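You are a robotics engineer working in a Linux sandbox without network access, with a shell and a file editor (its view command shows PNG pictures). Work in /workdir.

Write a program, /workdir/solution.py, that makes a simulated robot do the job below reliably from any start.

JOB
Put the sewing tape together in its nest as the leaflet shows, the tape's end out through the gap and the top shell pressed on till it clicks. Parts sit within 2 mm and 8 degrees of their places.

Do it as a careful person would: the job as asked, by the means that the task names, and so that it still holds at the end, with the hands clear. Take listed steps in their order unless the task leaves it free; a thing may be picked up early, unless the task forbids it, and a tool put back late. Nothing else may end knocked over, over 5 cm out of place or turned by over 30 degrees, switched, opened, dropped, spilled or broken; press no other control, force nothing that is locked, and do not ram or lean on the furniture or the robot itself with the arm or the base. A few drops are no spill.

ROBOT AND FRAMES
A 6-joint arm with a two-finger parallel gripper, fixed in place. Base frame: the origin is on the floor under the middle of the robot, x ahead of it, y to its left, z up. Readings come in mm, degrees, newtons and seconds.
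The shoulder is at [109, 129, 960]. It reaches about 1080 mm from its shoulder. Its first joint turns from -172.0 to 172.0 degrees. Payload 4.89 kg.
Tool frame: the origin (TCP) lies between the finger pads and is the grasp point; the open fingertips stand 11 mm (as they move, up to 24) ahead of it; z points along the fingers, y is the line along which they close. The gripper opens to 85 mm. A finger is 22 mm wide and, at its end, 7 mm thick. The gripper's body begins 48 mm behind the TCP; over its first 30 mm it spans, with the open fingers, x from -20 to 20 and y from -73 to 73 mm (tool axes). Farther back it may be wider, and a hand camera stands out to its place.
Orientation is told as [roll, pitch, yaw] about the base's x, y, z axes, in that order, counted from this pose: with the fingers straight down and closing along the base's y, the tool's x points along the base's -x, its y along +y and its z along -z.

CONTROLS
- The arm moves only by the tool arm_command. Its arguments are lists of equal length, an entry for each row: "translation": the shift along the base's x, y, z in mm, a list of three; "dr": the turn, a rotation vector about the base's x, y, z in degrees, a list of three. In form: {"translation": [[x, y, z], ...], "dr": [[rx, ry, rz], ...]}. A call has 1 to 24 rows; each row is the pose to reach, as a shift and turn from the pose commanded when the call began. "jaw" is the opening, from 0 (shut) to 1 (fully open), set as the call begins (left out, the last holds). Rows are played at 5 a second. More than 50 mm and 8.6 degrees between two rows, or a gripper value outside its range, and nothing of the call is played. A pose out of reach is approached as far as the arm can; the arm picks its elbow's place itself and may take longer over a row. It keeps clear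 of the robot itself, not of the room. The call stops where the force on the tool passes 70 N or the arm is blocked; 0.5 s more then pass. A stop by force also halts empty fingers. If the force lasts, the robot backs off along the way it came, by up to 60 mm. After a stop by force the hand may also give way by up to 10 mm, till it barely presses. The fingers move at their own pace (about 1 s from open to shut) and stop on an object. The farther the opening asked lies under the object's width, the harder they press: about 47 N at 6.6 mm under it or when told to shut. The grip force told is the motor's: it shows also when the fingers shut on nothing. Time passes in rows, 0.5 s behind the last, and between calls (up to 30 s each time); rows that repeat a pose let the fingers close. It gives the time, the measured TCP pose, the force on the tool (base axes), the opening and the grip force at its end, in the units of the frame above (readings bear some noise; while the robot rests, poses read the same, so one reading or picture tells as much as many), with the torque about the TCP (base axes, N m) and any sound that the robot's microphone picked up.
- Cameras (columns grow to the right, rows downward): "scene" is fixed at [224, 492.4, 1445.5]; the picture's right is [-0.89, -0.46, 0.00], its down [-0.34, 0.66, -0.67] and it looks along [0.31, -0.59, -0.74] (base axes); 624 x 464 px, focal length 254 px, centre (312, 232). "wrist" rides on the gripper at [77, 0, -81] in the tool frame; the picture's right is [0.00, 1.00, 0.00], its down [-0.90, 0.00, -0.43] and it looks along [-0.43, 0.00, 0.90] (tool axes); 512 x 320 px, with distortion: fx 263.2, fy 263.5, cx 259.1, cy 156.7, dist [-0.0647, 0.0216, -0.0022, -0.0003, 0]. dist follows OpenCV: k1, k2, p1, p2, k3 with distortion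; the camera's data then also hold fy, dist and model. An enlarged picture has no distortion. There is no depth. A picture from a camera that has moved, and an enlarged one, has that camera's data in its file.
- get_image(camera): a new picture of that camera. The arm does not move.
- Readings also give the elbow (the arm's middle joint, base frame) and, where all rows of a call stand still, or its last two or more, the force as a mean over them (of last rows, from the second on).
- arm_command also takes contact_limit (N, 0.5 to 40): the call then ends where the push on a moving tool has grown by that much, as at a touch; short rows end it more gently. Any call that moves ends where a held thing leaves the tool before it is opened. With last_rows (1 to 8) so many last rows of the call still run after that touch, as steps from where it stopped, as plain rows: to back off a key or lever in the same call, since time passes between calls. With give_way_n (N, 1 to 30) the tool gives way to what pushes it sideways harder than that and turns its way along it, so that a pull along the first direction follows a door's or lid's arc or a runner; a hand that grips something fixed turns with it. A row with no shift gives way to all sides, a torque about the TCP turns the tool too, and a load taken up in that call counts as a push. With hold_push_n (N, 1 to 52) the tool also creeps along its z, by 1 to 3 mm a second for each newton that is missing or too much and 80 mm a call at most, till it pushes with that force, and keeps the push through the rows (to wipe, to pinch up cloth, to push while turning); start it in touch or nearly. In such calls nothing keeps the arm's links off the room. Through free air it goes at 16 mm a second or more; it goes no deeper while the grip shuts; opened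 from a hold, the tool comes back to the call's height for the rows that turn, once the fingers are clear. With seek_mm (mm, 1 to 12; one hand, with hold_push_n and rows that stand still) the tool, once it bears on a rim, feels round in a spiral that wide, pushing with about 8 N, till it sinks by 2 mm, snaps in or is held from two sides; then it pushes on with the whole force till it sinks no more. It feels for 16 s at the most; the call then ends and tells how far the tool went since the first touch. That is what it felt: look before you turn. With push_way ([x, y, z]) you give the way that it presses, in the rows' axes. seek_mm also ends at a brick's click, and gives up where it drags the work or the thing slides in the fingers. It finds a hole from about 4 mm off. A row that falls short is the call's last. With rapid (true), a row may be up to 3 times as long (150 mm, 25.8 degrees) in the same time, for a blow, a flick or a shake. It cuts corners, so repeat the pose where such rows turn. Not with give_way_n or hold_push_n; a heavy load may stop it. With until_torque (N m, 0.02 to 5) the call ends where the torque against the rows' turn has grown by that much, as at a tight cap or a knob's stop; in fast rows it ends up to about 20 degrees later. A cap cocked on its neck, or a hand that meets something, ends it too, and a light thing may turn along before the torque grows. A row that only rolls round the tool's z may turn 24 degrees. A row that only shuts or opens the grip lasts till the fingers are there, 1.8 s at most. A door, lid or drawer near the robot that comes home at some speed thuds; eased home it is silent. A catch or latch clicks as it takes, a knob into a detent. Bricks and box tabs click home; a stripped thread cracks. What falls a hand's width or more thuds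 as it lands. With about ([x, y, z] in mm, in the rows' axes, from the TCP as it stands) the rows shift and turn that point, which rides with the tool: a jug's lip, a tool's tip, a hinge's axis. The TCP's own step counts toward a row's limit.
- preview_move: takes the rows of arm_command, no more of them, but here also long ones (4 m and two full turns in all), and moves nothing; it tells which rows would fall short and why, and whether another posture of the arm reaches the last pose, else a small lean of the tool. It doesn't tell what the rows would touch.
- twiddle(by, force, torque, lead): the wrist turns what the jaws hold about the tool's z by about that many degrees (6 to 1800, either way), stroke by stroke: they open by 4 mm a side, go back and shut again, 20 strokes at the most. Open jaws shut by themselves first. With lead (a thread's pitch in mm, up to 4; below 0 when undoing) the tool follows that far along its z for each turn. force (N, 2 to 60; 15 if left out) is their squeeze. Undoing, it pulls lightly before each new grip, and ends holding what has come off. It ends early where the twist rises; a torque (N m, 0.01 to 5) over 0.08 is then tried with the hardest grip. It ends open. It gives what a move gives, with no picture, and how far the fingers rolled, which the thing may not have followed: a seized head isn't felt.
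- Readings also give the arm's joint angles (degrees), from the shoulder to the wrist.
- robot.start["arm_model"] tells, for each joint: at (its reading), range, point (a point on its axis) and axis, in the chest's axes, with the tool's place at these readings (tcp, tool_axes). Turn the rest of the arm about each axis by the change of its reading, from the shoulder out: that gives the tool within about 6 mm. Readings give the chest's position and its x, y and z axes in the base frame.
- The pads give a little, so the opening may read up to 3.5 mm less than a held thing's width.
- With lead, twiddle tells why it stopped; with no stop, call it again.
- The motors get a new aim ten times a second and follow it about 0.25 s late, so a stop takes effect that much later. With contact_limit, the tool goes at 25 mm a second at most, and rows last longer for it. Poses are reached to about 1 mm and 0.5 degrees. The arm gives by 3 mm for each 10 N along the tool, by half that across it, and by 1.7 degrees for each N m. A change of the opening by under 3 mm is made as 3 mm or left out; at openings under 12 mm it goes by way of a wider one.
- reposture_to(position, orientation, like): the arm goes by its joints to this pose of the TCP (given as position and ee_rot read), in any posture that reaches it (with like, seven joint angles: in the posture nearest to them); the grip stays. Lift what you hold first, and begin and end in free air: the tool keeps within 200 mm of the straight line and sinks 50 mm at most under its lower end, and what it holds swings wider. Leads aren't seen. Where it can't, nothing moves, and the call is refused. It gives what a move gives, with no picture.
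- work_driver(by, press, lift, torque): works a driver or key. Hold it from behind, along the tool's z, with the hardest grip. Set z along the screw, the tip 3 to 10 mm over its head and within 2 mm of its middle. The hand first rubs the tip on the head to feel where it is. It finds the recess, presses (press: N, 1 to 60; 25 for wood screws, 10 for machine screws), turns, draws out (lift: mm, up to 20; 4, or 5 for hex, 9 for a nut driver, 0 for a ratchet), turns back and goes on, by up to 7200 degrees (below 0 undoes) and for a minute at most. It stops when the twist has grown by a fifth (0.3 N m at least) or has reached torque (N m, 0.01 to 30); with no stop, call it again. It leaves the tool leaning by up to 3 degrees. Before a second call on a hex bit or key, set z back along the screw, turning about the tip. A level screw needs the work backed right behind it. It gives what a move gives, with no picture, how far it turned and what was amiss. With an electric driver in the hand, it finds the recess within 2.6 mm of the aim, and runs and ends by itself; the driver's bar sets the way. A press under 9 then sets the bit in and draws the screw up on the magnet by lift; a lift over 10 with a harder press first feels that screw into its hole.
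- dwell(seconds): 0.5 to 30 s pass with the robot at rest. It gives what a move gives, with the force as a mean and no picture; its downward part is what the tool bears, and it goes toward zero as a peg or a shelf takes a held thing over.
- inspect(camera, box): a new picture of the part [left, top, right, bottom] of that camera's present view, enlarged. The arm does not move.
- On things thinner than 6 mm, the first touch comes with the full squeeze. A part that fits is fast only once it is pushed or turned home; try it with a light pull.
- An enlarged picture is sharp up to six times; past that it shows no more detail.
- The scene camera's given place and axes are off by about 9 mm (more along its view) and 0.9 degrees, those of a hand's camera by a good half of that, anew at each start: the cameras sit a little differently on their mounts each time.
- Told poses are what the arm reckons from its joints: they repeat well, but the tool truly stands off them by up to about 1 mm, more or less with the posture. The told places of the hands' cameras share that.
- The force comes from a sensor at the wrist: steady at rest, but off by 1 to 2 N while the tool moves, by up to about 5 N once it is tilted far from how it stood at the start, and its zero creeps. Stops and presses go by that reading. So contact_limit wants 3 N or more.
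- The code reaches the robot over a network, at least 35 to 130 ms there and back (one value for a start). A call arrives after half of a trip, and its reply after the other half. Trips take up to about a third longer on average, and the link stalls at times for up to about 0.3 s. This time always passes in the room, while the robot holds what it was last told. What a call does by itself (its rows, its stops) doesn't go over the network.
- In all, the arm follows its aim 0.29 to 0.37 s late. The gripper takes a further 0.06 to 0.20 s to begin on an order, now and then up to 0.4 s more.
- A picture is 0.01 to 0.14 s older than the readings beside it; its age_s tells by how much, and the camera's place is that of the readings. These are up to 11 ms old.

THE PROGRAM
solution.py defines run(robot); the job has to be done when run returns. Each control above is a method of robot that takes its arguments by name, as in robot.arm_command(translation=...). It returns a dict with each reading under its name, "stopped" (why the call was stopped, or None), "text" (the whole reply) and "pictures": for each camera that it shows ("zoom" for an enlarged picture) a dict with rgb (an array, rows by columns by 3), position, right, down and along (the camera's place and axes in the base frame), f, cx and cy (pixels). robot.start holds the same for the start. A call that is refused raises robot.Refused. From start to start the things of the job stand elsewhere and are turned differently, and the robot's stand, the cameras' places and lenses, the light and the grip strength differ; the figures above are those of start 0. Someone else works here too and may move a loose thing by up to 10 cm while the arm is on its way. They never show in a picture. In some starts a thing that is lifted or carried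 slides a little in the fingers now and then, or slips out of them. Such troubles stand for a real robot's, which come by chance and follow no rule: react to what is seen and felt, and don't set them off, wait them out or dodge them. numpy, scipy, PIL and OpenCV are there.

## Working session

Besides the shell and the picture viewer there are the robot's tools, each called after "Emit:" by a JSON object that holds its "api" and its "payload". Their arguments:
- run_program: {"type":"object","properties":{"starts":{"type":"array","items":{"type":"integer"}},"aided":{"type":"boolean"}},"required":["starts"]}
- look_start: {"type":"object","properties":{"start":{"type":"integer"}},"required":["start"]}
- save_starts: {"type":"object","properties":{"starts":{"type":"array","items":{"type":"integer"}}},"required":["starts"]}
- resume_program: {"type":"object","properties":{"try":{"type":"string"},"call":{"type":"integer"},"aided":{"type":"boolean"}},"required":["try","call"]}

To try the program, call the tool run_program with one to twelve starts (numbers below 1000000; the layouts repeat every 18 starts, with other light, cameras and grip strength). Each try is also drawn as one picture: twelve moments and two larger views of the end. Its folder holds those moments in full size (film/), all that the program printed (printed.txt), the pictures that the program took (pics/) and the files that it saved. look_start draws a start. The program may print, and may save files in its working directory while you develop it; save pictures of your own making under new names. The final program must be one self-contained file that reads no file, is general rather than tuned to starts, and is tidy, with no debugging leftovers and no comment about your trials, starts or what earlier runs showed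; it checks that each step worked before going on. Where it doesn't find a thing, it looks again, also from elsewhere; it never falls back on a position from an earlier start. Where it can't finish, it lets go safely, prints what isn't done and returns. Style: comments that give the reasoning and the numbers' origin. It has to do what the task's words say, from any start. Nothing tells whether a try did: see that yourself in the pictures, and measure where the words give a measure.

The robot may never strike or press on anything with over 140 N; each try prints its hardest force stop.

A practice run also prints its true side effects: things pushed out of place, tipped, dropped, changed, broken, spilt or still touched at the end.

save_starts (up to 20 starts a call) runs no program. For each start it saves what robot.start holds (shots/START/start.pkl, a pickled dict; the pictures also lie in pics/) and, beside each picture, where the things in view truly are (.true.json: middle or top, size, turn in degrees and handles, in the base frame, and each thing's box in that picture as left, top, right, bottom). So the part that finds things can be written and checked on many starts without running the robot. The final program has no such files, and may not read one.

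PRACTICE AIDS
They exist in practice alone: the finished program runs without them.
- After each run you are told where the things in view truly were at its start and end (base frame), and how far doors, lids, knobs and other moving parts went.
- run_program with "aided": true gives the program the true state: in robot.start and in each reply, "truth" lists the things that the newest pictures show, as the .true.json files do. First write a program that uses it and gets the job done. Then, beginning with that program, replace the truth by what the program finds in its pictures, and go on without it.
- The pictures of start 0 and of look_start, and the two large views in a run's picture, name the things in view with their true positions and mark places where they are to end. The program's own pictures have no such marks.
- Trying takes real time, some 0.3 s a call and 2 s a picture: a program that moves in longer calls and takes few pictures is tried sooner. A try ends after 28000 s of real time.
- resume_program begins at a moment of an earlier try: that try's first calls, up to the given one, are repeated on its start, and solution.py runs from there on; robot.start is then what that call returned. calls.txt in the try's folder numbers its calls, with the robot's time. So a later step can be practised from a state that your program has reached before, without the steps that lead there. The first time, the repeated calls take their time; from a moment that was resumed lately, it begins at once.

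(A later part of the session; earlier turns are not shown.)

```bash
cd /workdir && cat src/i_handler.py
```

```text
# ---------------------------------------------------------------- picking up and putting down

SQUEEZE = 4.0       # the opening asked lies this far under a part's width: about 25 N
SLACK = 6.0         # the open fingers' room round a part that they are to take
RELEASE = 3.5       # the same on letting go: the least change that the gripper makes
PAD = 11.0          # half a finger's width
DEEPER = 1.3        # how far under a grasp the fingers go on to what stands in their way
SQUARE = 0.3        # the sine of the most that a wall may be askew to the pads and still hold
LEANS = np.arange(-20, 61, 2.5)     # farther, the camera or the hand's body would meet the bench
LIFTS = (0, 0.6, 1.2, 1.8, 2.4)     # heights over its goal at which a part may be let go
STAND_OFF = 48.0    # this far beside its goal, a held part leaves the camera a free view of it


def beside(tool, rise):
    """The pose above and behind this one from which the goal is looked at."""
    return shifted(tool, UP * rise - STAND_OFF * direction(heading(tool[:3, 0])))


def grasps(part):
    """Ways to hold an upright part, as (cost, tool pose in the part's frame). The tool
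    leans only for reach, and is set off along its pads only for room. A leaning pad
    is centred on the part 3 mm above its lowest corner."""
    tip, ways = fingertip(part.width), []
    for rank, tips in enumerate(part.tips):
        for offset in (0,) if part.wide else (0, 4, -4, 7.5, -7.5):
            ways.append((3 * rank + abs(offset) / 2, tool_pose(0, 0, (offset, 0, tips + tip))))
        for lean in (10, 18, 26, 32, 38, 44, 50):
            corner = transform(tool_pose(0, lean), (-PAD, 0, tip))
            inset = min(3 / np.tan(np.radians(2 * lean)), 6.0) + 1
            ways.append((6 * rank + 8 + lean / 3, tool_pose(0, lean, (inset, 0, tips - 0.2) - corner)))
    return sorted(ways, key=first_item)


def girths(part, hold):
    """How wide a fallen part is between the fingers, before and after they have squared it up."""
    skew = min(abs(hold[1, 2]), 1.0)
    before = 2 * (part.radius * np.sqrt(1 - skew ** 2) + (part.height - part.waist) * skew)
    return before, 2 * part.radius if is_square(hold) else part.height


def is_square(hold):
    """Whether a part is held by its wall, not askew or by its ends."""
    return abs(hold[1, 2]) < SQUARE


def righting_lean(hold, lean):
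    """The lean that brings a part, taken at this lean, nearest to upright."""
    leans = [lean, *LEANS] if is_square(hold) else [lean]
    return min(leans, key=lambda angle: slant(tool_pose(0, angle) @ hold))


def give(excess):
    """The step (mm) that sheds this much force (N): a little under the arm's 3 mm per 10 N."""
    return np.clip(excess / 4, -2, 2)


def approachable(tool, rise=45.0):
    """Whether the arm reaches a pose, and the way down to it."""
    return reachable(tool) and reachable(shifted(tool, UP * rise))


def all_round(frame, step=15):
    return [frame @ spin(angle) for angle in range(0, 360, step)]


class Handler(Finder):
    """Picks parts up, stands them upright and puts them down."""

    def __init__(self, robot):
        super().__init__(robot)
        self.failed = []    # the grips that were tried since the last good one

    def room(self, tool, part, slack, obstacles):
        """The hand's least distance to other things, shut on a part and open; 0 if the
        arm cannot get there from above."""
        if not approachable(tool):
            return 0.0
        if transform(tool, box_corners(hand_boxes(part.width)))[..., 2].min() < self.bench.height + 0.4:
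            return 0.0
        return min(clearance(tool, gap, obstacles) for gap in (part.width, part.width + slack))

    def cost(self, tool, room):
        """Ranks tool poses: room counts most, then a level closing line, a last joint off its
        stop and a short turn. Where a grip has failed, something unseen may be in the way, so
        another closing line is better."""
        repeats = sum((tool[:3, 1] @ other[:3, 1]) ** 4 for other in self.failed if apart(tool, other) < 20)
        at_stop = abs(posture(tool)[1]) > 155
        return 12 / min(room, 12) + 9 * abs(tool[2, 1]) + 2 * at_stop + self.turn_to(tool) / 200 + 8 * repeats

    def landing(self, part, hold, goals, obstacles, lifts=LIFTS):
        """The best way to bring a held part to one of these poses, as (cost, goal), or None.
        Where the fingers would meet something first, the part is let go a little higher."""
        tall = self.bench.tall_things()
        for lift in lifts:
            options = []
            for goal in goals:
                goal = shifted(goal, UP * lift)
                tool = goal @ inverse(hold)
                room, view = self.room(tool, part, RELEASE, obstacles), beside(tool, 30)
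                if room > 0.3 and reachable(view) and clearance(view, part.width, tall) > 8:
                    options.append((self.cost(tool, room) + lift, goal))
            if options:
                return min(options, key=first_item)
        return None

    def plan_grasp(self, part, goals):
        """The tool pose to take an upright or cocked part with, so that it can then be
        brought to one of the goals; None if there is no such pose."""
        base, obstacles = self.bench.places[part], self.bench.surface(without=part)
        base = base if slant(base) > UPRIGHT else levelled(base)
        around = np.vstack([obstacles, transform(base, part.extra)])
        least, best = np.inf, None
        for cost, grasp in grasps(part):
            if cost + 2 >= least:
                break
            options = []
            for turned in all_round(base, 5):
                room = self.room(turned @ grasp, part, SLACK, around)
                if room > 0.7:
                    options.append((cost + self.cost(turned @ grasp, room), turned @ grasp))
            # A round part can be turned as needed on the way, so its best grasp will do.
            # The last lift is kept in reserve for a grip that turns out lower than planned.
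            for cost, tool in sorted(options, key=first_item)[:None if part.keyed else 1]:
                hold = inverse(tool) @ base
                landing = cost + 1 < least and self.landing(part, hold, goals, obstacles, LIFTS[:-1])
                if landing and cost + landing[0] < least:
                    least, best = cost + landing[0], tool
        return best

    def plan_righting(self, part):
        """The tool pose to take a fallen part with. The fingers close along the axis that it
        has to be turned about, take it near the corner that will be their lowest, and lean so
        that the hand can then turn it far enough. For want of room, a shallow grip will do, or
        any grip that brings a narrow part into the open: askew or by its ends."""
        frame = self.bench.places[part]
        frame = frame if slant(frame) < 165 else pose(frame[:3, 3]) @ pitch(180)
        obstacles = np.vstack([self.bench.surface(without=part), transform(frame, part.extra)])
        contact = transform(frame, UP * part.waist)
        floor = max(self.bench.height, transform(frame, part.surface())[:, 2].min()) + 0.5
        yaws, full = heading(frame[:3, 2]) + np.arange(0, 360, 15), min(5.0, 0.7 * part.radius)
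        # How far inside the pad's side and end the part is taken, and what that costs.
        spots = ((full, full, 0), (2.0, 2.5, 7), (2.0, 2.5 - DEEPER, 20))
        options = []
        for yaw, lean, (inset, depth, cost) in product(yaws, (-20, 0, 15, 30, 45), spots):
            tool = tool_pose(yaw, lean)
            hold = inverse(tool) @ frame
            (loose, tight), skew = girths(part, hold), abs(hold[1, 2])
            tool = shifted(tool, contact - transform(tool, (inset - PAD, 0, fingertip(tight) - depth)))
            rise = max(0.0, floor - self.lowest(tool, tight))
            tool = shifted(tool, UP * rise)
            if rise > 0.65 * depth or part.wide and not is_square(hold) or not approachable(tool):
                continue
            room = min(clearance(tool, gap, obstacles) for gap in (tight, loose + SLACK))
            if room > 0.7:
                left_over = max(slant(tool_pose(0, righting_lean(hold, lean)) @ hold), 30)
                cost += self.cost(tool, room) + left_over / 2 + abs(lean) / 8 + 40 * min(skew, 1 - skew)
                options.append((cost, tool))
        return min(options, key=first_item)[1] if options else None

    def reach_down(self, part, tool, supported):
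        """Lower the open fingers to the grasp. Where they can, they first feel for the top
        that the part rests on. Returns how much higher than thought that top is. Where a thing
        just under them keeps the grip shallow, they go down onto it: under 2.5 mm they ride off."""
        arm, obstacles = self.arm, self.bench.surface(without=part)
        spare = self.lowest(tool) - self.bench.points(part)[:, 2].min()
        feel = supported and clearance(shifted(tool, UP * (0.5 - spare)), arm.gap, obstacles) > 0.7
        cramped = not part.wide and clearance(shifted(tool, -UP * 2 * DEEPER), arm.gap, obstacles) == 0
        end = tool[2, 3] - spare * feel
        touched = self.lower(arm.aim[2, 3] - end + (4 if feel else DEEPER * cramped), step=1.5)
        error = (arm.tool[2, 3] - end) * touched
        if error > 2:
            raise Trouble(f'the fingers met something beside the {part.name}')
        if feel:
            self.check(arm.shift(UP * (tool[2, 3] + error - arm.aim[2, 3]), 2.0))
        return error * feel

    def plan(self, part, goals):
        return self.plan_righting(part) if goals is None else self.plan_grasp(part, goals)

    def pick(self, part, first, goals):
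        """Take a part that the view first has just shown, so that it can be brought to
        one of the goals. Without goals, it is a fallen part that is to be righted."""
        arm, bench = self.arm, self.bench

        def widths(tool):
            return girths(part, inverse(tool) @ bench.places[part]) if goals is None else (part.width,) * 2

        def prepare(height):
            """Plan the grasp and open the fingers for it. Returns it and a pose above the part."""
            tool = self.plan(part, goals)
            if tool is None:
                raise Trouble(f'there is no room to grip the {part.name}')
            opening, top = widths(tool)[0] + SLACK, bench.points(part)[:, 2].max()
            if abs(arm.gap - opening) > 1.5:
                arm.grip(opening)
            return tool, shifted(tool, UP * (top + height - self.lowest(tool)))

        if not part.wide and sum(apart(tool, bench.places[part]) < 20 for tool in self.failed) > 3:
            self.drag_free(part)
            raise Trouble(f'the {part.name} could not be gripped where it lay')
        tool, start = prepare(22)
        self.travel(start)
        try:
            supported = self.confirm(part, first)
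        except Trouble:
            self.failed.append(tool)    # if it is there, it may show better from another side
            raise
        tool, start = prepare(4)
        loose, tight = widths(tool)
        if self.turn_to(start) > 10:
            self.travel(start)
        else:
            self.check(arm.move(start))
        self.failed.append(tool)
        frame = shifted(bench.places[part], UP * self.reach_down(part, tool, supported))
        hold = inverse(arm.tool) @ frame
        hold[1, 3] -= transform(hold, UP * part.waist)[1]       # the fingers centre it
        arm.grip(tight - SQUEEZE)
        if arm.squeeze < 6 or arm.gap > loose + 1.5:
            arm.grip(max(arm.gap, loose) + SLACK)
            raise Trouble(f'the fingers did not close on the {part.name}')
        self.held, self.hold = part, hold
        del bench.places[part]
        # No part weighs as much as a newton, so a thing that resists is not one.
        if arm.feel(UP * 15, 15, 3.0) and arm.squeeze > 3:
            self.let_go(SLACK)
            raise Trouble(f'what seemed to be the {part.name} does not lift')
        self.check_grip()
        self.failed.clear()

    def let_go(self, slack=RELEASE):
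        """Open the fingers a little, note where the part is left and rise over it."""
        part = self.held
        self.bench.places[part] = self.arm.tool @ self.hold
        self.held = None
        self.arm.grip(max(self.arm.gap, part.width) + slack)
        self.retreat(UP * (part.height + 12))

    def put_down(self, goals):
        """Set the held part down on the bench in one of these poses."""
        landing = self.landing(self.held, self.hold, goals, self.bench.surface())
        if landing is None:
            raise Trouble(f'there is no room to put the {self.held.name} down')
        self.travel(shifted(landing[1], UP * 18) @ inverse(self.hold))
        self.lower(22, step=1.5)
        self.let_go(SLACK)

    def free_spots(self, part, near):
        """Places round the nest with room for a part and for the fingers, nearest first."""
        bench = self.bench
        obstacles = bench.surface(without=part)[:, :2]
        spots = [pose(np.r_[bench.nest[:2, 3], bench.height] + direction(angle) * radius)
                 for angle in range(0, 360, 15) for radius in (100, 125, 150, 175)]
        options = []
        for spot in spots:
            room = np.linalg.norm(obstacles - spot[:2, 3], axis=1).min() - part.span / 2
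            if room > 0 and reachable(tool_pose(0, 0, spot[:3, 3] + UP * 90)):
                options.append((apart(spot, near) + 10 * max(0.0, 25 - room), spot))
        if not options:
            raise GiveUp(f'there is no room to put the {part.name} down')
        return [spot for _, spot in sorted(options, key=first_item)]

    def drag(self, way, push):
        """Draw the hand 14 mm along a level way while it pushes down with this force."""
        arm, unloaded = self.arm, self.arm.force[2]
        for step in range(12):
            self.check(arm.nudge(1.3 * way * (step > 0) + UP * give(arm.force[2] - unloaded - push)))

    def drag_free(self, part):
        """Drag a narrow part that cannot be gripped toward the open, under the shut
        fingertips. They stick to it better than the ground does."""
        def room(way):
            return sum(np.hypot(*(walls - top - way * far).T[:2]).min() for far in (3, 12))

        points, obstacles = self.bench.points(part), self.bench.surface(without=part)
        top = np.r_[part.middle(self.bench.places[part])[:2], points[:, 2].max()]
        walls = obstacles[obstacles[:, 2] > points[:, 2].min() + 3]
        tools = [tool_pose(yaw, 0, top) @ pose((offset, 0, -fingertip(0)))
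                 for offset in (0, 7.5) for yaw in range(0, 360, 15)]
        tools = [tool for tool in tools if approachable(tool) and clearance(tool, 0, obstacles) > 0.7]
        self.failed.clear()
        if not tools or not len(walls):
            raise Trouble(f'there is no room to grip the {part.name}')
        self.feel_height(max(tools, key=lambda tool: min(clearance(tool, 0, obstacles), 3)), 0, top[2], 8)
        self.drag(max(direction(np.arange(0, 360, 15)), key=room), 5)
        self.retreat(UP * 15)

    def set_aside(self):
        """Put the held part on a free spot. One that was not upright is turned toward
        upright as far as the hand can lean; from under 50 degrees it falls onto its foot."""
        part, arm, bench = self.held, self.arm, self.bench
        frame, obstacles = arm.aim @ self.hold, bench.surface()
        lean = righting_lean(self.hold, np.degrees(np.arcsin(arm.aim[2, 0])))
        steep = is_square(self.hold) and slant(tool_pose(0, lean) @ self.hold) > 50
        for spot in self.free_spots(part, frame):
            options = []
            for yaw in range(-180, 180, 15):
                tool = tool_pose(yaw, lean)
                tool = shifted(tool, spot[:3, 3] - part.middle(tool @ self.hold))
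                tool = shifted(tool, UP * (bench.height - self.lowest(tool)))
                room = clearance(tool, arm.gap + SLACK, obstacles)
                # A leaning hand is easiest on the arm with the last joint near 45 degrees.
                strain = abs((abs(posture(tool)[1]) - 45) * lean) / 2000
                if room > 6 + 12 * steep and approachable(tool, 60):
                    options.append((self.cost(tool, room) + strain, tool))
            if options:
                self.travel(shifted(min(options, key=first_item)[1], UP * 18))
                self.lower(24, step=1.5)
                if steep:   # its rim sticks to the bench, so it swivels some 50 degrees toward its foot
                    self.drag(-direction(heading((arm.tool @ self.hold)[:3, 2])), 10)
                return self.let_go(SLACK)
        raise GiveUp(f'there is no room to put the {part.name} down')

    def move_aside(self, part):
        """Bring a part to a free spot near the nest, and nearer to upright if it has
        fallen. If it is hemmed in, its nearest neighbour is moved instead, or else it is dragged."""
        bench, hemmed = self.bench, []
        while part:
            first, frame = self.find(part), bench.places[part]
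            spot = all_round(self.free_spots(part, frame)[0], 30)
            # A part that is only cocked can also be taken like an upright one; a narrow one best so.
            # After a failed grip, the other way comes first.
            ways = [spot] * (slant(frame) < COCKED) + [None] * (slant(frame) > UPRIGHT)
            for goals in reversed(ways) if (part.wide + len(self.failed)) % 2 else ways:
                if self.plan(part, goals) is not None:
                    self.pick(part, first, goals)
                    return self.set_aside()
            hemmed.append(part)
            near = [other for other in bench.loose() if other not in hemmed and bench.gap(other, frame) < 60]
            part = min(near, key=lambda other: bench.gap(other, frame), default=None)
        if hemmed[0].wide:
            raise Trouble(f'there is no room to grip the {hemmed[0].name}')
        self.drag_free(hemmed[0])
```

```bash
cd /workdir && cat src/j_fitter.py src/k_wedge.py src/l_job.py
```

```text
# ---------------------------------------------------------------- fitting the parts

# Where else to try a part that does not go in: the parts' play and chamfers take up
# about 0.6 mm, so these tries cover errors of up to 2 mm.
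RETRIES = np.vstack([np.zeros(3), 0.9 * direction(np.arange(0, 360, 60)),
                     1.6 * direction(np.arange(30, 360, 60))])


class Fitter(Handler):
    """Puts parts into the nest and checks them there."""

    def seats(self, part):
        """The poses that are right for a part in the nest."""
        seat = shifted(self.bench.nest, UP * part.seat)
        return [seat] if part.keyed else all_round(seat)

    def see_hold(self):
        """Measure how the part lies in the hand. A part that has slid is not trusted:
        one view cannot tell how much of that was downward."""
        part, arm = self.held, self.arm
        view = self.eye.in_hand(part.middle(arm.tool @ self.hold), part.span)
        frame, axes = arm.tool @ self.hold, spin(heading(arm.tool[:3, 0]))[:3, :3]
        # The spring's coils also fit one coil further on, so the expected place is favoured.
        (near, near_score), (far, far_score) = (
            search([view], part.outline, turns_of(part.outline, frame),
                   np.arange(-reach, reach + 0.1, 0.25)[:, None] * axes[:, 0], 0.3) for reach in (0.75, 7))
        seen, share = fit([view], part.outline, far if far_score > 1.25 * near_score else near,
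                          (2, 0.3, 0.2, 0.3, 0.5, 0), axes)
        if share > FAINT:
            self.hold = inverse(arm.tool) @ seen
        # Only the wide parts show in one view that they have tilted.
        tilted, better = fit([view], part.outline, seen, (2, 0.5, 2, 3, 3, 0), axes)
        if (share > FAINT and apart(seen, frame) > 1.6
                or part.wide and better > max(share + 0.1, FAINT) and slant(tilted) > 3.2):
            raise Trouble(f'the {part.name} has slid in the fingers')

    def see_stack(self):
        """Check that the last part is still in place, and tell how far the axis of the nest
        or the lower shell is from its told place, as seen from where the tool is."""
        bench = self.bench
        view = self.eye.in_hand(bench.nest[:3, 3], 80)
        view.hide(transform(self.arm.tool @ self.hold, self.held.surface() * 1.05))
        outline = LOWER.outline if bench.seated else NEST_OUTLINE
        frame, _ = search([view], outline, [bench.nest], level_shifts(3, 0.5), 0.5)
        frame, share = fit([view], outline, frame, (1, 1, 0.05, 0.02, 0.02, 0))
        shift = (frame[:3, 3] - bench.nest[:3, 3]) * (1, 1, 0)
        if not bench.seated:
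            return shift * (share > FAINT)
        last = bench.seated[-1]
        place = shifted(self.seats(last)[0], shift)
        if last is not SPRING:      # aslant, it hardly shows on the white hub; the button's height checks it
            place, _ = search([view], last.outline, [place], level_shifts(1.2, 0.3), 0.3)
            share = min(share, fit([view], last.outline, place, (1, 1, 0.2, 1, 1, 0))[1])
        if share < FAINT:
            raise Trouble(f'the {bench.seated.pop().name} does not show in its place any more')
        return shift

    def sink(self, height):
        """Lower the tool to this height; tells whether the part went in that far. After
        a first touch, a firmer push lets a chamfer draw it to the middle."""
        for limit in (TOUCH, 8):
            self.lower(self.arm.tool[2, 3] - height + 1, limit)
            if self.arm.tool[2, 3] < height + 1.2:
                return True
        return False

    def insert(self, part):
        """Bring the held part beside the nest, measure both, lower it in and let go."""
        arm, bench = self.arm, self.bench
        landing = self.landing(part, self.hold, self.seats(part), bench.surface())
        if landing is None:
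            raise Trouble(f'the {part.name} cannot be fitted as it is held')
        planned = landing[1] @ inverse(self.hold)
        # This much over the stack, it also passes if it has slid down a little.
        entry = bench.stack_top() + 7 - landing[1][2, 3]
        self.travel(beside(planned, entry + 1))
        self.see_hold()
        tool = shifted(planned, (landing[1] - planned @ self.hold)[:3, 3] + self.see_stack())
        self.check(arm.move(shifted(tool, UP * entry), 12.0))
        for offset in RETRIES:
            if offset.any():
                self.check(arm.shift(UP * 2.5))
                self.check(arm.move(shifted(tool, offset + UP * (arm.aim[2, 3] - tool[2, 3]))))
            if self.sink(tool[2, 3]):
                return self.let_go()
        raise Trouble(f'the {part.name} does not go in')

    def looks_seated(self, part):
        """Whether the part was seen on the nest's axis and turned the right way, with a margin
        to the job's 8 degrees. A part that is down in its seat has only 1 mm of play, so
        its height, which is felt next, settles the job's 2 mm."""
        frame, nest = self.bench.places[part], self.bench.nest
        turn = turn_between(nest, frame) * part.keyed
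        return apart(frame, nest) < 2.4 and slant(frame) < UPRIGHT and abs(turn) < 6

    def feel_seated(self, part):
        """Tamp a part with the fingertips; returns how much higher than its seat it stands."""
        seat, (gap, height) = self.seats(part)[0], part.probe
        yaws = yaw_and_lean(self.arm.tool)[0] + np.array([0, -30, 30, -60, 60, -120, 120])
        tools = [tool_pose(yaw, 0, seat[:3, 3] + UP * 60) for yaw in yaws]
        tool = next(filter(reachable, tools), tools[0])
        doubt = max(self.bench.stack_top() - seat[2, 3], 6) + 2
        return self.feel_height(tool, gap, seat[2, 3] + height, doubt) - seat[2, 3] - height

    def turn_spool(self, frame):
        """Turn the seated spool from this pose to the right one. The fingers take it on
        both sides of the tape, above the lower shell's lip."""
        arm = self.arm
        grasp = tool_pose(0, 0, UP * (SPOOL.tips[-1] + fingertip(SPOOL.width)))
        tools = [frame @ spin(angle) @ grasp for angle in (0, 180, 30, 210, -30, 150)]
        arm.grip(SPOOL.width + SLACK)
        self.travel(shifted(next(filter(approachable, tools), tools[0]), UP * 24))
        self.lower(24, step=1.5)
        arm.grip(SPOOL.width - SQUEEZE)
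        arm.move(turned_about(arm.aim, frame[:3, 3], UP * turn_between(frame, self.bench.nest)))
        arm.grip(SPOOL.width + SLACK)
        self.retreat(UP * 24)

    def centre_tape(self):
        """See to it that the tape's end is in the middle of the gap. Of the job's 8 degrees,
        at least 2 are left for the top shell to drag it by."""
        seat = self.seats(SPOOL)[0]
        for limit, distance in ((3, 150), (3, 150), (4, 190), (5, 130), (6, 170)):
            frame = key_angle(self.look(seat[:3, 3], SPOOL.span, distance), SPOOL, seat)
            if frame is None:
                continue
            if abs(turn_between(seat, frame)) < limit:
                return
            self.turn_spool(frame)
        raise Trouble('the tape\'s end is not seen in the gap')

    def press(self):
        """Press the top shell on with both fingertips, on either side of the button. The
        arm gives, so each step of 2 mm adds about 5 N. Tells whether it clicked."""
        arm = self.arm
        start, unloaded = arm.aim, arm.force[2]
        clicked = False
        for _ in range(16):
            stopped = arm.nudge(-2 * UP)
            clicked = 'snap' in arm.heard or 'click' in arm.heard
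            # Push fits take up to 45 N, and the arm stops by itself at 70.
            if stopped or clicked or arm.force[2] - unloaded > 54:
                break
        self.retreat(UP * (start[2, 3] + 8 - arm.aim[2, 3]))
        return clicked


# ---------------------------------------------------------------- a button that sticks in the top shell

WEDGED_HEIGHT = 11.5    # of such a button's foot; about level with the nest's plate
FREE = TOP.radius + BUTTON.radius
# The plate's edges behind which a gap in the nest leaves room for the button: direction and distance.
OPEN_EDGES = {0: PLATE_SIZE[0] / 2, 90: PLATE_SIZE[1] / 2, -90: PLATE_SIZE[1] / 2}


class Loosener(Fitter):
    """The button may be found jammed in the top shell's rim, its flange through the wall.
    The shell is then backed against the nest's plate and the button worked out onto it."""

    def see_wedge(self):
        """Find the top shell; tells whether the button sticks in it, and notes where."""
        bench = self.bench
        self.find(TOP)
        level = pose(np.r_[bench.places[TOP][:2, 3], bench.height + WEDGED_HEIGHT])
        view = self.eye.zoom(level[:3, 3], 2 * (FREE + 12))
        shifts = level_shifts(FREE + 3, 0.8)
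        # The shell's white print must not pass for the cap, so places that are mostly red are left out.
        redness = sample(view.channel('red', 2 * view.scale(level[:3, 3])),
                         view.project(BUTTON.middle(level) + shifts))
        shifts = shifts[(np.hypot(*shifts.T[:2]) < FREE + 3) & ~(redness > 0.15)]
        frame, score = search([view], BUTTON_CAP, [level], shifts, 0.8)
        frame, share = fit([view], BUTTON_CAP, frame, (1, 1, 0.3, 3, 3, 0))
        if score < FAINT or share < TRACE:
            return False
        bench.places[BUTTON] = pose(frame[:3, 3])
        return apart(frame, level) < FREE - 0.3

    def is_backed(self, shell, out):
        """Whether one of the plate's open edges stands square before the shell in the direction out."""
        nest = self.bench.nest
        ahead = transform(inverse(nest), shell[:3, 3] + direction(out) * (TOP.radius + 9))
        askew = np.abs(wrap(out + 180 - heading(nest[:3, 0]) - np.array(list(OPEN_EDGES)))).min()
        return askew < 25 and (np.abs(ahead[:2]) < PLATE_SIZE / 2).all()

    def back_shell(self, out):
        """Stand the shell at the plate's freest edge, with the button toward the plate."""
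        bench = self.bench
        first = self.find(TOP)
        others = np.vstack([bench.leaflet, bench.wood]
                           + [bench.points(part) for part in bench.loose() if part not in (TOP, BUTTON)])
        turn, options = wrap(heading(bench.places[TOP][:3, 0]) - out), []
        for angle, half in OPEN_EDGES.items():
            edge = bench.nest @ spin(angle + 180) @ pose((-half, 0, -PLATE_HEIGHT))
            middle_and_rim = transform(edge, [(-28, 0, 0), (-4, 0, 0)])
            room = min(np.hypot(*(others - point).T[:2]).min() for point in middle_and_rim)
            if abs(posture(edge @ FINGERS_DOWN)[1]) < 135:
                options.append((-min(room, 55), angle, edge @ pose((-TOP.radius - 1, 0, 0)) @ spin(turn)))
        goal = min(options)[2]
        self.pick(TOP, first, [goal])
        del bench.places[BUTTON]
        self.put_down([goal])

    def push_button(self, shell, out, radius):
        """Push a deeply set button outward with the fingertips' edge. Their other edge
        holds the shell down, or it would tip over the plate's edge."""
        arm, way = self.arm, direction(out)
        arm.grip(0)
        start = shell[:3, 3] + way * (radius - BUTTON.width / 2 - PAD - 1.5)
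        start[2] = self.bench.height + TOP.height + fingertip(0) + 12
        self.travel(tool_pose(out, -4, start))
        unloaded = arm.force
        self.lower(16)

        def push(force):
            for _ in range(30):
                felt = arm.force - unloaded
                missing = force + felt @ way
                if abs(missing) < 2.5 or (arm.tool[:3, 3] - start) @ way > FREE - radius:
                    return
                excess = felt[2] - 5 - 0.35 * abs(felt @ way)
                self.check(arm.nudge(way * np.clip(missing / 4, -3, 2) + UP * give(excess)))

        try:
            # The force stays under the arm's own stop; small twists make the button creep.
            push(59)
            for twist in (6, -12, 6):
                push(54)
                self.check(arm.move(arm.aim @ spin(twist), 1.0))
            push(59)
            push(5)
        finally:
            self.retreat(UP * 25 - way * 2)

    def rock_button(self, button, out):
        """Grip the cap and pull. A button that comes away is put aside; one that holds
        is rocked and twisted, so that the shell's weight works it out."""
        arm, way, tip = self.arm, direction(out), fingertip(BUTTON.width)
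        arm.grip(BUTTON.width + 8)
        grasp = tool_pose(out, 0, np.r_[button[:2, 3], self.bench.height + TOP.height + 0.3 + tip])
        self.travel(shifted(grasp, UP * 12))
        self.lower(12)
        arm.grip(0)
        if arm.gap > BUTTON.width - 3:
            hold = inverse(arm.tool) @ pose(np.r_[arm.tool[:2, 3], button[2, 3]])
            if not arm.feel(way * 12, 4):
                self.held, self.hold = BUTTON, hold
                del self.bench.places[BUTTON]
                return self.set_aside()
            rock, zero = 12 * direction(out - 90), np.zeros(3)
            for turn, shift in ((rock, 2 * way + UP), (20 * UP, zero), (-40 * UP, zero), (20 * UP, zero),
                                (-rock, -2 * way - UP)):
                goal = turned_about(arm.aim, transform(arm.aim, UP * (tip - 1)), turn)
                if arm.play(path(arm.aim, shifted(goal, shift), 2.0, 2.0)):
                    break
        arm.grip(BUTTON.width + 8)
        self.retreat(UP * 15)

    def loosen(self):
        """One round of work on a button that was just seen wedged."""
        shell, button = self.bench.places[TOP], self.bench.places[BUTTON]
        out, radius = heading(button[:3, 3] - shell[:3, 3]), apart(shell, button)
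        if not self.is_backed(shell, out):
            self.back_shell(out)
        elif radius < TOP.radius - 0.5:
            self.push_button(shell, out, radius)
        else:
            self.rock_button(button, out)


# ---------------------------------------------------------------- the job

NEST_ROOM = 42.0    # the tape's end and the fingers reach this far from the nest's axis
SNAP = 1.0          # the top shell sinks by this much as it clicks


class Job(Loosener):
    """Works through the leaflet's steps."""

    def __init__(self, robot):
        super().__init__(robot)
        self.rounds = 0         # spent on the part whose turn it is
        self.clicked = False

    def persist(self, step, tries, what):
        """Repeat a step till it tells that it is done. Each try begins with an empty
        hand and a new look, whatever went wrong in the last."""
        for _ in range(tries):
            try:
                if self.held:
                    self.set_aside()
                if step():
                    return
            except Trouble as trouble:
                print(f'{trouble}; trying again')
        raise GiveUp(f'{what} did not work')

    def take_stock(self, parts):
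        """Find parts, so that the hand can keep clear of them. One that is missing
        now is looked for again when its turn comes."""
        for part in parts:
            try:
                self.find(part)
            except GiveUp as reason:
                print(reason)

    def free_button(self):
        """Work on the wedged button; tells whether it is seen to lie free."""
        if self.see_wedge():
            self.loosen()
            return False
        self.find(BUTTON)
        return True

    def advance(self):
        """Take the next part a step further; tells whether the tape is finished."""
        bench = self.bench
        part = STEPS[len(bench.seated)]
        self.rounds += 1
        # A part takes two rounds. When it takes twice as many, another may have got in its way.
        if self.rounds % 4 == 0:
            self.take_stock([other for other in bench.loose() if other is not part])
        for other in bench.loose():
            if other is not part and bench.gap(other, bench.nest) < NEST_ROOM:
                self.move_aside(other)
        first = self.find(part)
        if not self.looks_seated(part):
            if slant(bench.places[part]) > UPRIGHT or self.plan_grasp(part, self.seats(part)) is None:
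                self.move_aside(part)
                return False
            if part is TOP and bench.gap(TOP, bench.nest) > NEST_ROOM:
                self.centre_tape()
            self.pick(part, first, self.seats(part))
            self.insert(part)
            # The next round looks at the part in its seat. The spring is only felt there.
            if part is not SPRING:
                return False
        proud = self.feel_seated(part)
        if not -0.9 - SNAP * (part is TOP) < proud < 0.9:
            print(f'the {part.name} stands {proud:.1f} mm off its seat; fitting it anew')
            self.move_aside(part)
            if proud < 0:       # something is missing under it
                del bench.seated[-1:]
        elif part is not TOP or self.close():
            bench.places[part] = levelled(bench.places[part])
            bench.places[part][2, 3] = self.seats(part)[0][2, 3]
            bench.seated.append(part)
            self.rounds = 0
        return len(bench.seated) == len(STEPS)

    def close(self):
        """Press the top shell on; tells whether it is then seen and felt to be home."""
        self.clicked = self.press() or self.clicked
        self.find(TOP)
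        return self.looks_seated(TOP) and self.feel_seated(TOP) < (0.0 if self.clicked else -0.6 * SNAP)

    def assemble(self):
        self.explore()
        wedged = self.see_wedge()
        self.take_stock([part for part in STEPS if part not in self.bench.places])
        if wedged:
            self.persist(self.free_button, 24, 'freeing the button from the top shell')
        self.persist(self.advance, 80, 'fitting the parts')

    def withdraw(self):
        """Put down what is held, on a free spot or else right here, and lift the hand clear."""
        def put_down_here():
            self.lower(self.lowest(self.arm.tool) - self.bench.height + 3, step=2.0)
            self.let_go(SLACK)

        for put_down in (self.set_aside, put_down_here):
            try:
                if self.held:
                    put_down()
            except (Trouble, GiveUp, self.arm.robot.Refused) as reason:
                print(reason)
        clear = shifted(self.arm.aim, UP * max(0.0, self.bench.height + 160 - self.lowest(self.arm.aim)))
        if self.arm.move(clear):    # it may stop once, as the last touch of the fingers goes
            self.arm.move(clear)


def run(robot):
    job = Job(robot)
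    try:
        job.assemble()
        print('The sewing tape is put together and its top shell is pressed home.')
    except (GiveUp, Trouble, robot.Refused) as reason:
        left = ', '.join(part.name for part in STEPS if part not in job.bench.seated)
        print(f'Stopped: {reason}. Not fitted: {left}.')
    job.withdraw()
```

```bash
cd /workdir && cat /tmp/w/lg.sh; cat dev/hook.py | head -120; cat dev/main.py; ls -d runs/082*; cat dev/sum.py
```

```text
#!/bin/bash
# lg.sh run from to [exclude-regex]
awk -v a=$2 -v b=$3 '{ if (match($0,/^ *\[?[0-9]+/)) { s=substr($0,RSTART,RLENGTH); gsub(/[^0-9]/,"",s); n=s+0 } if (n>=a && n<=b) print }' /workdir/runs/$1/log.txt | grep -v -E "${4:-^   state}" | sed -E "s/(button spring|spring drum|rewind button|brake ring)//; s/\('\| true',/T/; s/'contact_limit'/cl/; s/^ +//; s/ t=[0-9.]+//; s/stopped in row/stop/; s/the force on the tool changed b/touch/" | cut -c1-140


# ======== development hook ========
import pickle, time, traceback
np.set_printoptions(precision=2, suppress=True, linewidth=200)
TN={'lower shell':'lower tape shell','spring drum':'spring drum','spool':'tape spool','brake ring':'brake ring','button spring':'button spring','rewind button':'rewind button','top shell':'top tape shell'}
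SPY=[None]
def log(*a): open('log.txt','a').write(' '.join(str(round(x,2) if isinstance(x,float) else x) for x in a)+'\n')
class Spy:
    def __init__(s,r):
        s.r=r; s.start=r.start; s.Refused=r.Refused; s.T={}; s.n=0; s.cnt=0; s.upd(r.start); SPY[0]=s
    def upd(s,o):
        for t in o.get('truth',[]): s.T[t['name']]=t
    def __getattr__(s,k):
        f=getattr(s.r,k)
        def g(**kw):
            o=f(**kw); s.upd(o); s.n+=1
            if 'position' in o and k!='dwell' and k!='inspect':
                extra={a:(round(b,3) if isinstance(b,float) else b) for a,b in kw.items() if a not in('translation','dr')}
                log(f"      {s.n} t={o['time']} rows={len(kw.get('dr',[]))} {extra or ''} -> {o['position']} {o['ee_rot']} F={o['ft_force']} gap={o['finger_gap']} g={o['finger_force']} {(o['stopped'] or '')[:50]} {o.get('heard','')}")
            return o
        return g
def vdict(view):
    d=dict(view.__dict__); d['rgb']=d['rgb'].astype('u1'); d['mask']=d['mask'].astype('f2'); return d
def fs(F): return '%s yaw %.1f slant %.1f'%(F[:3,3],heading(F[:3,0]),slant(F))
def note(tag,views,part,frame,share):
    s=SPY[0]; s.cnt+=1; t=s.T.get(TN.get(part.name)) if part else None
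    log(f'[{s.n}] #{s.cnt} {tag} {part.name if part else ""}',fs(frame),'match %.2f'%share,('| true',t['centre'],t.get('foot_top_z'),t['yaw'],t['tilt']) if t else '')
    pickle.dump(dict(view=vdict(views[-1]),views=[vdict(v) for v in views[:-1]],tag=tag,part=part and part.name,frame=frame,share=share,truth=t),open(f'n{s.cnt:03d}.pkl','wb'))
def _byo(outline):
    return next((p for p in STEPS if p.outline is outline),None)
_fit=fit
def fit(views,outline,frame,*a,**k):
    F,sh=_fit(views,outline,frame,*a,**k)
    import sys; who=sys._getframe(1).f_code.co_name
    if who=='match_in': who=sys._getframe(2).f_code.co_name.replace('<genexpr>','recognise')
    if who!='recognise': note(who,views,_byo(outline),F,sh)
    return F,sh
_rec=recognise
def recognise(views,outline,frames,*a,**k):
    F,sh=_rec(views,outline,frames,*a,**k); note('rec%d'%len(frames),views,_byo(outline),F,sh); return F,sh
def trace(cls,*names):
    for name in names:
        if not hasattr(cls,name): continue
        def mk(f,name):
            def g(self,*a,**k):
                log(f'[{SPY[0].n}] > {name}',*[x.name for x in a if isinstance(x,Part)])
                try: r=f(self,*a,**k)
                except Trouble as e: log(f'[{SPY[0].n}] ! {name}: {e}'); raise
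                if isinstance(r,(float,bool)): log(f'[{SPY[0].n}] < {name}',r)
                return r
            return g
        setattr(cls,name,mk(getattr(cls,name),name))
def save_state(job):
    s=SPY[0]; b=dict(job.bench.__dict__); b['seated']=[p.name for p in b['seated']]; b['places']={p.name:f for p,f in b['places'].items()}
    j={k:v for k,v in job.__dict__.items() if k not in('arm','eye','bench','held','overview')}
    pickle.dump(dict(bench=b,eye={k:v for k,v in job.eye.__dict__.items() if k not in('robot','arm')},job=j,held=job.held and job.held.name,aim=job.arm.aim,T=s.T,n=s.n,cnt=s.cnt),open(f'state_{s.n}.pkl','wb')); log('   state',s.n)
def load_state(robot,f,cls):
    import os
    d=pickle.load(open(f,'rb')); P={p.name:p for p in STEPS}; robot=Spy(robot)
    job=cls.__new__(cls); job.arm=Arm(robot); job.eye=Eye.__new__(Eye); job.eye.__dict__.update(d['eye'],robot=robot,arm=job.arm)
    job.bench=Bench(); job.bench.__dict__.update(d['bench']); job.bench.seated=[P[n] for n in d['bench']['seated']]; job.bench.places={P[n]:f for n,f in d['bench']['places'].items()}
    job.__dict__.update(d['job']); job.held=P.get(d['held']); job.arm.aim=d['aim']; robot.T=d['T']; robot.n=d['n']; robot.cnt=d['cnt']; job.overview=[]
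    sv=os.path.dirname(f)+'/sv.pkl'
    if os.path.exists(sv):
        for x in pickle.load(open(sv,'rb'))['views']:
            v=View.__new__(View); v.__dict__.update(x); v.rgb=v.rgb.astype('f4'); v.mask=v.mask.astype('f4'); job.overview.append(v)
    return job
def save_survey(job): pickle.dump(dict(views=[vdict(v) for v in job.overview],T=SPY[0].T,nest=job.bench.nest,height=job.bench.height,wood=job.bench.wood,leaflet=job.bench.leaflet),open('sv.pkl','wb'))
_run=run
trace(Job,'feel_height','calibrate','survey','find','pick','insert','sink','set_aside','put_down','move_aside','see_wedge','back_shell','push_button','rock_button','reach_down','feel_seated','press','close','see_hold','see_stack','confirm','roll_upright')
_adv=Job.advance
def advance(self):
    save_state(self); return _adv(self)
Job.advance=advance
_fb=Job.free_button
def free_button(self):
    save_state(self); return _fb(self)
Job.free_button=free_button
_ex=Job.explore
def explore(self):
    _ex(self); save_survey(self); save_state(self)
Job.explore=explore
_print=print
def print(*a): ('slipped out' in str(a[0]) or 'no longer' in str(a[0]) or _print(f'[{SPY[0].n}]',*a)); log(f'[{SPY[0].n}] PRINT',*a)
def run(robot):
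    _run(Spy(robot))
    print('cpu %.0f'%time.process_time())
runs/082_start122
runs/082_start123
runs/082_start124
runs/082_start125
runs/082_start127
runs/082_start129
runs/082_start133
runs/082_start135
runs/082_start136
runs/082_start137
runs/082_start138
runs/082_start148
#!/usr/bin/env python3
# compact summary of run logs
import sys,re,glob
for r in sys.argv[1:]:
  for d in sorted(glob.glob(f'/workdir/runs/{r}*')):
    L=open(d+'/log.txt').read().split('\n'); out=[]; part=''; sinks=0
    for l in L:
        m=re.match(r'\[(\d+)\] (.*)',l)
        if not m: continue
        t=m.group(2)
        if t.startswith('> insert'): out.append(f'\n  {m.group(1)} {t[9:][-6:]}:'); sinks=0
        elif ' see_hold ' in t and t[0]=='#': out.append('hold'+re.search(r'match (\S+)',t).group(1))
        elif ' see_stack ' in t and t[0]=='#': out.append('st'+re.search(r'match (\S+)',t).group(1))
        elif ' confirm ' in t and t[0]=='#':
            c=re.search(r'match (\S+)',t).group(1)
            if out and out[-1].startswith('cf'): out[-1]='cf'+c
            else: out.append('cf'+c)
        elif t.startswith('< sink'): out.append('in' if 'True' in t else 'x')
        elif t.startswith('< feel_seated'): out.append('proud'+t.split()[-1])
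        elif t.startswith('< reach_down'): out.append('dz'+t.split()[-1])
        elif t.startswith('< press'): out.append('click' if 'True' in t else 'NOCLICK')
        elif t.startswith('> survey'): out.append('SURVEY')
        elif re.match(r'> (set_aside|back_shell|push_button|rock_button)',t): out.append(f'<{m.group(1)} '+t[2:]+'>')
        elif t.startswith('PRINT') and 'cpu' not in t: out.append(f'[{m.group(1)} {t[6:].replace("; trying again","")[:60]}]')
    print(d.split('/')[-1],' '.join(out))
```

```bash
cd /workdir && grep -n "out of reach" runs/082_start137/log.txt | cut -c1-150 | head -30; /tmp/w/lg.sh 082_start137 125 160 | head -90
```

```text
161:[148] ! pick: the arm stopped: the pose is out of reach
162:[148] ! move_aside: the arm stopped: the pose is out of reach
163:[148] PRINT the arm stopped: the pose is out of reach; trying again
193:[168] ! pick: the arm stopped: the pose is out of reach
194:[168] ! move_aside: the arm stopped: the pose is out of reach
195:[168] PRINT the arm stopped: the pose is out of reach; trying again
244:[202] ! pick: the arm stopped: the pose is out of reach
245:[202] ! move_aside: the arm stopped: the pose is out of reach
246:[202] PRINT the arm stopped: the pose is out of reach; trying again
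291:[252] ! pick: the arm stopped: the pose is out of reach
292:[252] ! move_aside: the arm stopped: the pose is out of reach
293:[252] PRINT the arm stopped: the pose is out of reach; trying again
345:[308] ! pick: the arm stopped: the pose is out of reach
346:[308] ! move_aside: the arm stopped: the pose is out of reach
347:[308] PRINT the arm stopped: the pose is out of reach; trying again
392:[358] ! pick: the arm stopped: the pose is out of reach
393:[358] ! move_aside: the arm stopped: the pose is out of reach
394:[358] PRINT the arm stopped: the pose is out of reach; trying again
443:[392] ! pick: the arm stopped: the pose is out of reach
444:[392] ! move_aside: the arm stopped: the pose is out of reach
445:[392] PRINT the arm stopped: the pose is out of reach; trying again
490:[442] ! pick: the arm stopped: the pose is out of reach
491:[442] ! move_aside: the arm stopped: the pose is out of reach
492:[442] PRINT the arm stopped: the pose is out of reach; trying again
539:[494] ! pick: the arm stopped: the pose is out of reach
540:[494] ! move_aside: the arm stopped: the pose is out of reach
541:[494] PRINT the arm stopped: the pose is out of reach; trying again
125 rows=3  -> [961.4, 268.5, 759.0] [0.1, 25.8, -100.2] F=[-0.7, 0.9, 0.5] gap=25.9 g=0.0  
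[125] < reach_down 0.49
126 rows=4 {'jaw': 0.188} -> [961.4, 268.6, 759.0] [0.1, 25.8, -100.2] F=[-0.5, 1.0, 0.5] gap=19.2 g=18.0  
127 rows=6 {cl: 15} -> [961.3, 268.5, 774.1] [0.1, 25.8, -100.2] F=[0.1, 1.1, -0.2] gap=19.2 g=17.7  
[127] > insert 
[127] DROP  [962.07 272.57 745.47]
128 rows=4 {'jaw': 0.282} -> [961.3, 268.5, 774.5] [0.1, 25.9, -100.2] F=[-0.6, 1.8, 1.0] gap=24.3 g=0.3  
[128] ! insert: the  slipped out of the fingers
[128] PRINT the  slipped out of the fingers; trying again
[128] > find 
129 rows=6  -> [952.3, 220.6, 797.9] [-0.3, 11.5, -99.9] F=[-0.1, 1.0, -0.2] gap=24.3 g=0.2  
[131] #33 rec1  [959.25 275.73 729.89] yaw 0.0 slant 0.0 match 0.04 T [950.0, 267.0, 740.0], [726.0, 753.0], 109.0, 90)
[131] #34 rec1  [949.12 266.7  733.64] yaw -0.0 slant 0.0 match 0.24 T [950.0, 267.0, 740.0], [726.0, 753.0], 109.0, 90)
[131] #35 rec72  [945.06 265.53 738.76] yaw -105.5 slant 90.3 match 0.66 T [950.0, 267.0, 740.0], [726.0, 753.0], 109.0, 90)
132 rows=8 {'jaw': 1.0} -> [952.4, 220.7, 798.0] [-0.3, 11.5, -99.9] F=[-0.2, 0.9, -0.2] gap=85.1 g=0.1  
133 rows=24  -> [739.5, 274.1, 906.5] [0.1, 2.3, -30.6] F=[-0.1, 0.4, -0.5] gap=85.1 g=0.0  
134 rows=15  -> [920.3, 274.0, 821.5] [0.1, 0.0, -14.9] F=[-0.1, 0.3, 0.0] gap=85.1 g=0.0  
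[136] #36 rec1  [949.88 266.84 735.75] yaw 0.0 slant 0.0 match 0.22 T [950.0, 267.0, 740.0], [726.0, 753.0], 109.0, 90)
[136] #37 rec1  [945.3  265.52 740.16] yaw 122.6 slant 92.6 match 0.66 T [950.0, 267.0, 740.0], [726.0, 753.0], 109.0, 90)
[136] #38 rec1  [952.82 267.83 738.09] yaw 138.4 slant 79.3 match 0.44 T [950.0, 267.0, 740.0], [726.0, 753.0], 109.0, 90)
[136] > move_aside 
[136] > find 
137 rows=24  -> [800.5, 257.4, 908.6] [-0.1, 11.6, -89.8] F=[-0.5, 0.7, -0.1] gap=85.1 g=0.0  
138 rows=13  -> [952.6, 214.9, 803.8] [0.0, 11.6, -89.8] F=[0.4, 0.4, -0.1] gap=85.1 g=0.1  
[140] #39 rec1  [951.39 266.71 739.07] yaw -57.4 slant 0.0 match 0.12 T [950.0, 267.0, 740.0], [726.0, 753.0], 109.0, 90)
[140] #40 rec1  [950.42 266.83 732.87] yaw -0.0 slant 0.0 match 0.21 T [950.0, 267.0, 740.0], [726.0, 753.0], 109.0, 90)
[140] #41 rec72  [945.92 265.58 739.27] yaw -47.3 slant 88.8 match 0.57 T [950.0, 267.0, 740.0], [726.0, 753.0], 109.0, 90)
141 rows=4 {'jaw': 1.0} -> [952.5, 214.9, 804.0] [0.0, 11.6, -89.8] F=[0.3, 0.5, -0.3] gap=85.1 g=0.1  
142 rows=24  -> [739.9, 273.9, 906.6] [-0.1, 0.1, -14.9] F=[0.0, 0.3, -1.1] gap=85.1 g=0.1  
143 rows=13  -> [920.8, 273.7, 822.3] [0.0, 0.0, -15.0] F=[0.4, 0.2, 0.0] gap=85.1 g=0.0  
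[145] #42 rec1  [950.57 266.87 734.77] yaw -0.0 slant 0.1 match 0.25 T [950.0, 267.0, 740.0], [726.0, 753.0], 109.0, 90)
[145] #43 rec1  [945.94 265.64 739.38] yaw -72.2 slant 89.1 match 0.60 T [950.0, 267.0, 740.0], [726.0, 753.0], 109.0, 90)
[145] #44 rec1  [953.23 267.57 739.52] yaw 115.4 slant 86.7 match 0.72 T [950.0, 267.0, 740.0], [726.0, 753.0], 109.0, 90)
[145] > pick 
146 rows=8 {'jaw': 0.224} -> [920.8, 273.8, 822.4] [0.0, 0.0, -15.0] F=[0.3, 0.6, -0.4] gap=19.2 g=0.1  
147 rows=24  -> [844.4, 270.5, 897.3] [-0.2, 15.0, -89.1] F=[0.3, 0.3, 0.2] gap=19.2 g=0.1  
148 rows=11  -> [945.6, 266.9, 895.9] [0.0, 15.0, -89.2] F=[0.1, 1.1, -0.4] gap=19.2 g=0.0  
[148] ! pick: the arm stopped: the pose is out of reach
[148] ! move_aside: the arm stopped: the pose is out of reach
[148] PRINT the arm stopped: the pose is out of reach; trying again
[148] > find 
149 rows=7  -> [953.2, 215.5, 805.2] [0.2, 11.5, -89.0] F=[0.0, 0.7, 0.5] gap=19.2 g=0.1  
[151] #45 rec1  [950.81 266.74 738.98] yaw 115.4 slant 0.0 match 0.16 T [950.0, 267.0, 740.0], [726.0, 753.0], 109.0, 90)
[151] #46 rec1  [950.23 266.95 733.18] yaw -0.0 slant 0.0 match 0.25 T [950.0, 267.0, 740.0], [726.0, 753.0], 109.0, 90)
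[151] #47 rec72  [945.78 265.65 738.8 ] yaw -56.7 slant 89.2 match 0.57 T [950.0, 267.0, 740.0], [726.0, 753.0], 109.0, 90)
152 rows=8 {'jaw': 1.0} -> [953.2, 215.6, 805.3] [0.2, 11.5, -89.0] F=[0.0, 1.1, 0.3] gap=85.1 g=0.1  
153 rows=24  -> [739.8, 274.5, 907.4] [0.1, 0.0, -14.7] F=[-0.6, 0.6, -0.5] gap=85.1 g=0.0  
154 rows=13  -> [921.0, 273.9, 822.5] [0.2, 0.0, -14.8] F=[0.0, 0.2, 0.1] gap=85.1 g=0.1  
[156] #48 rec1  [950.09 266.85 735.49] yaw -0.0 slant 0.0 match 0.19 T [950.0, 267.0, 740.0], [726.0, 753.0], 109.0, 90)
[156] #49 rec1  [945.77 265.74 739.86] yaw -72.4 slant 88.9 match 0.61 T [950.0, 267.0, 740.0], [726.0, 753.0], 109.0, 90)
[156] #50 rec1  [953.07 267.68 739.85] yaw 113.2 slant 86.6 match 0.74 T [950.0, 267.0, 740.0], [726.0, 753.0], 109.0, 90)
[156] > move_aside 
[156] > find 
157 rows=24  -> [800.5, 257.2, 908.2] [-0.4, 11.4, -89.9] F=[-0.1, 0.7, 0.2] gap=85.1 g=0.0  
158 rows=13  -> [952.7, 215.6, 804.5] [0.0, 11.5, -89.8] F=[-0.1, 0.7, 0.2] gap=85.1 g=0.1  
[160] #51 rec1  [949.6  266.72 738.9 ] yaw 113.2 slant 0.0 match 0.14 T [950.0, 267.0, 740.0], [726.0, 753.0], 109.0, 90)
[160] #52 rec1  [949.27 266.61 733.47] yaw -0.0 slant 0.0 match 0.22 T [950.0, 267.0, 740.0], [726.0, 753.0], 109.0, 90)
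[160] #53 rec72  [945.69 265.67 739.16] yaw -67.4 slant 89.7 match 0.54 T [950.0, 267.0, 740.0], [726.0, 753.0], 109.0, 90)
```

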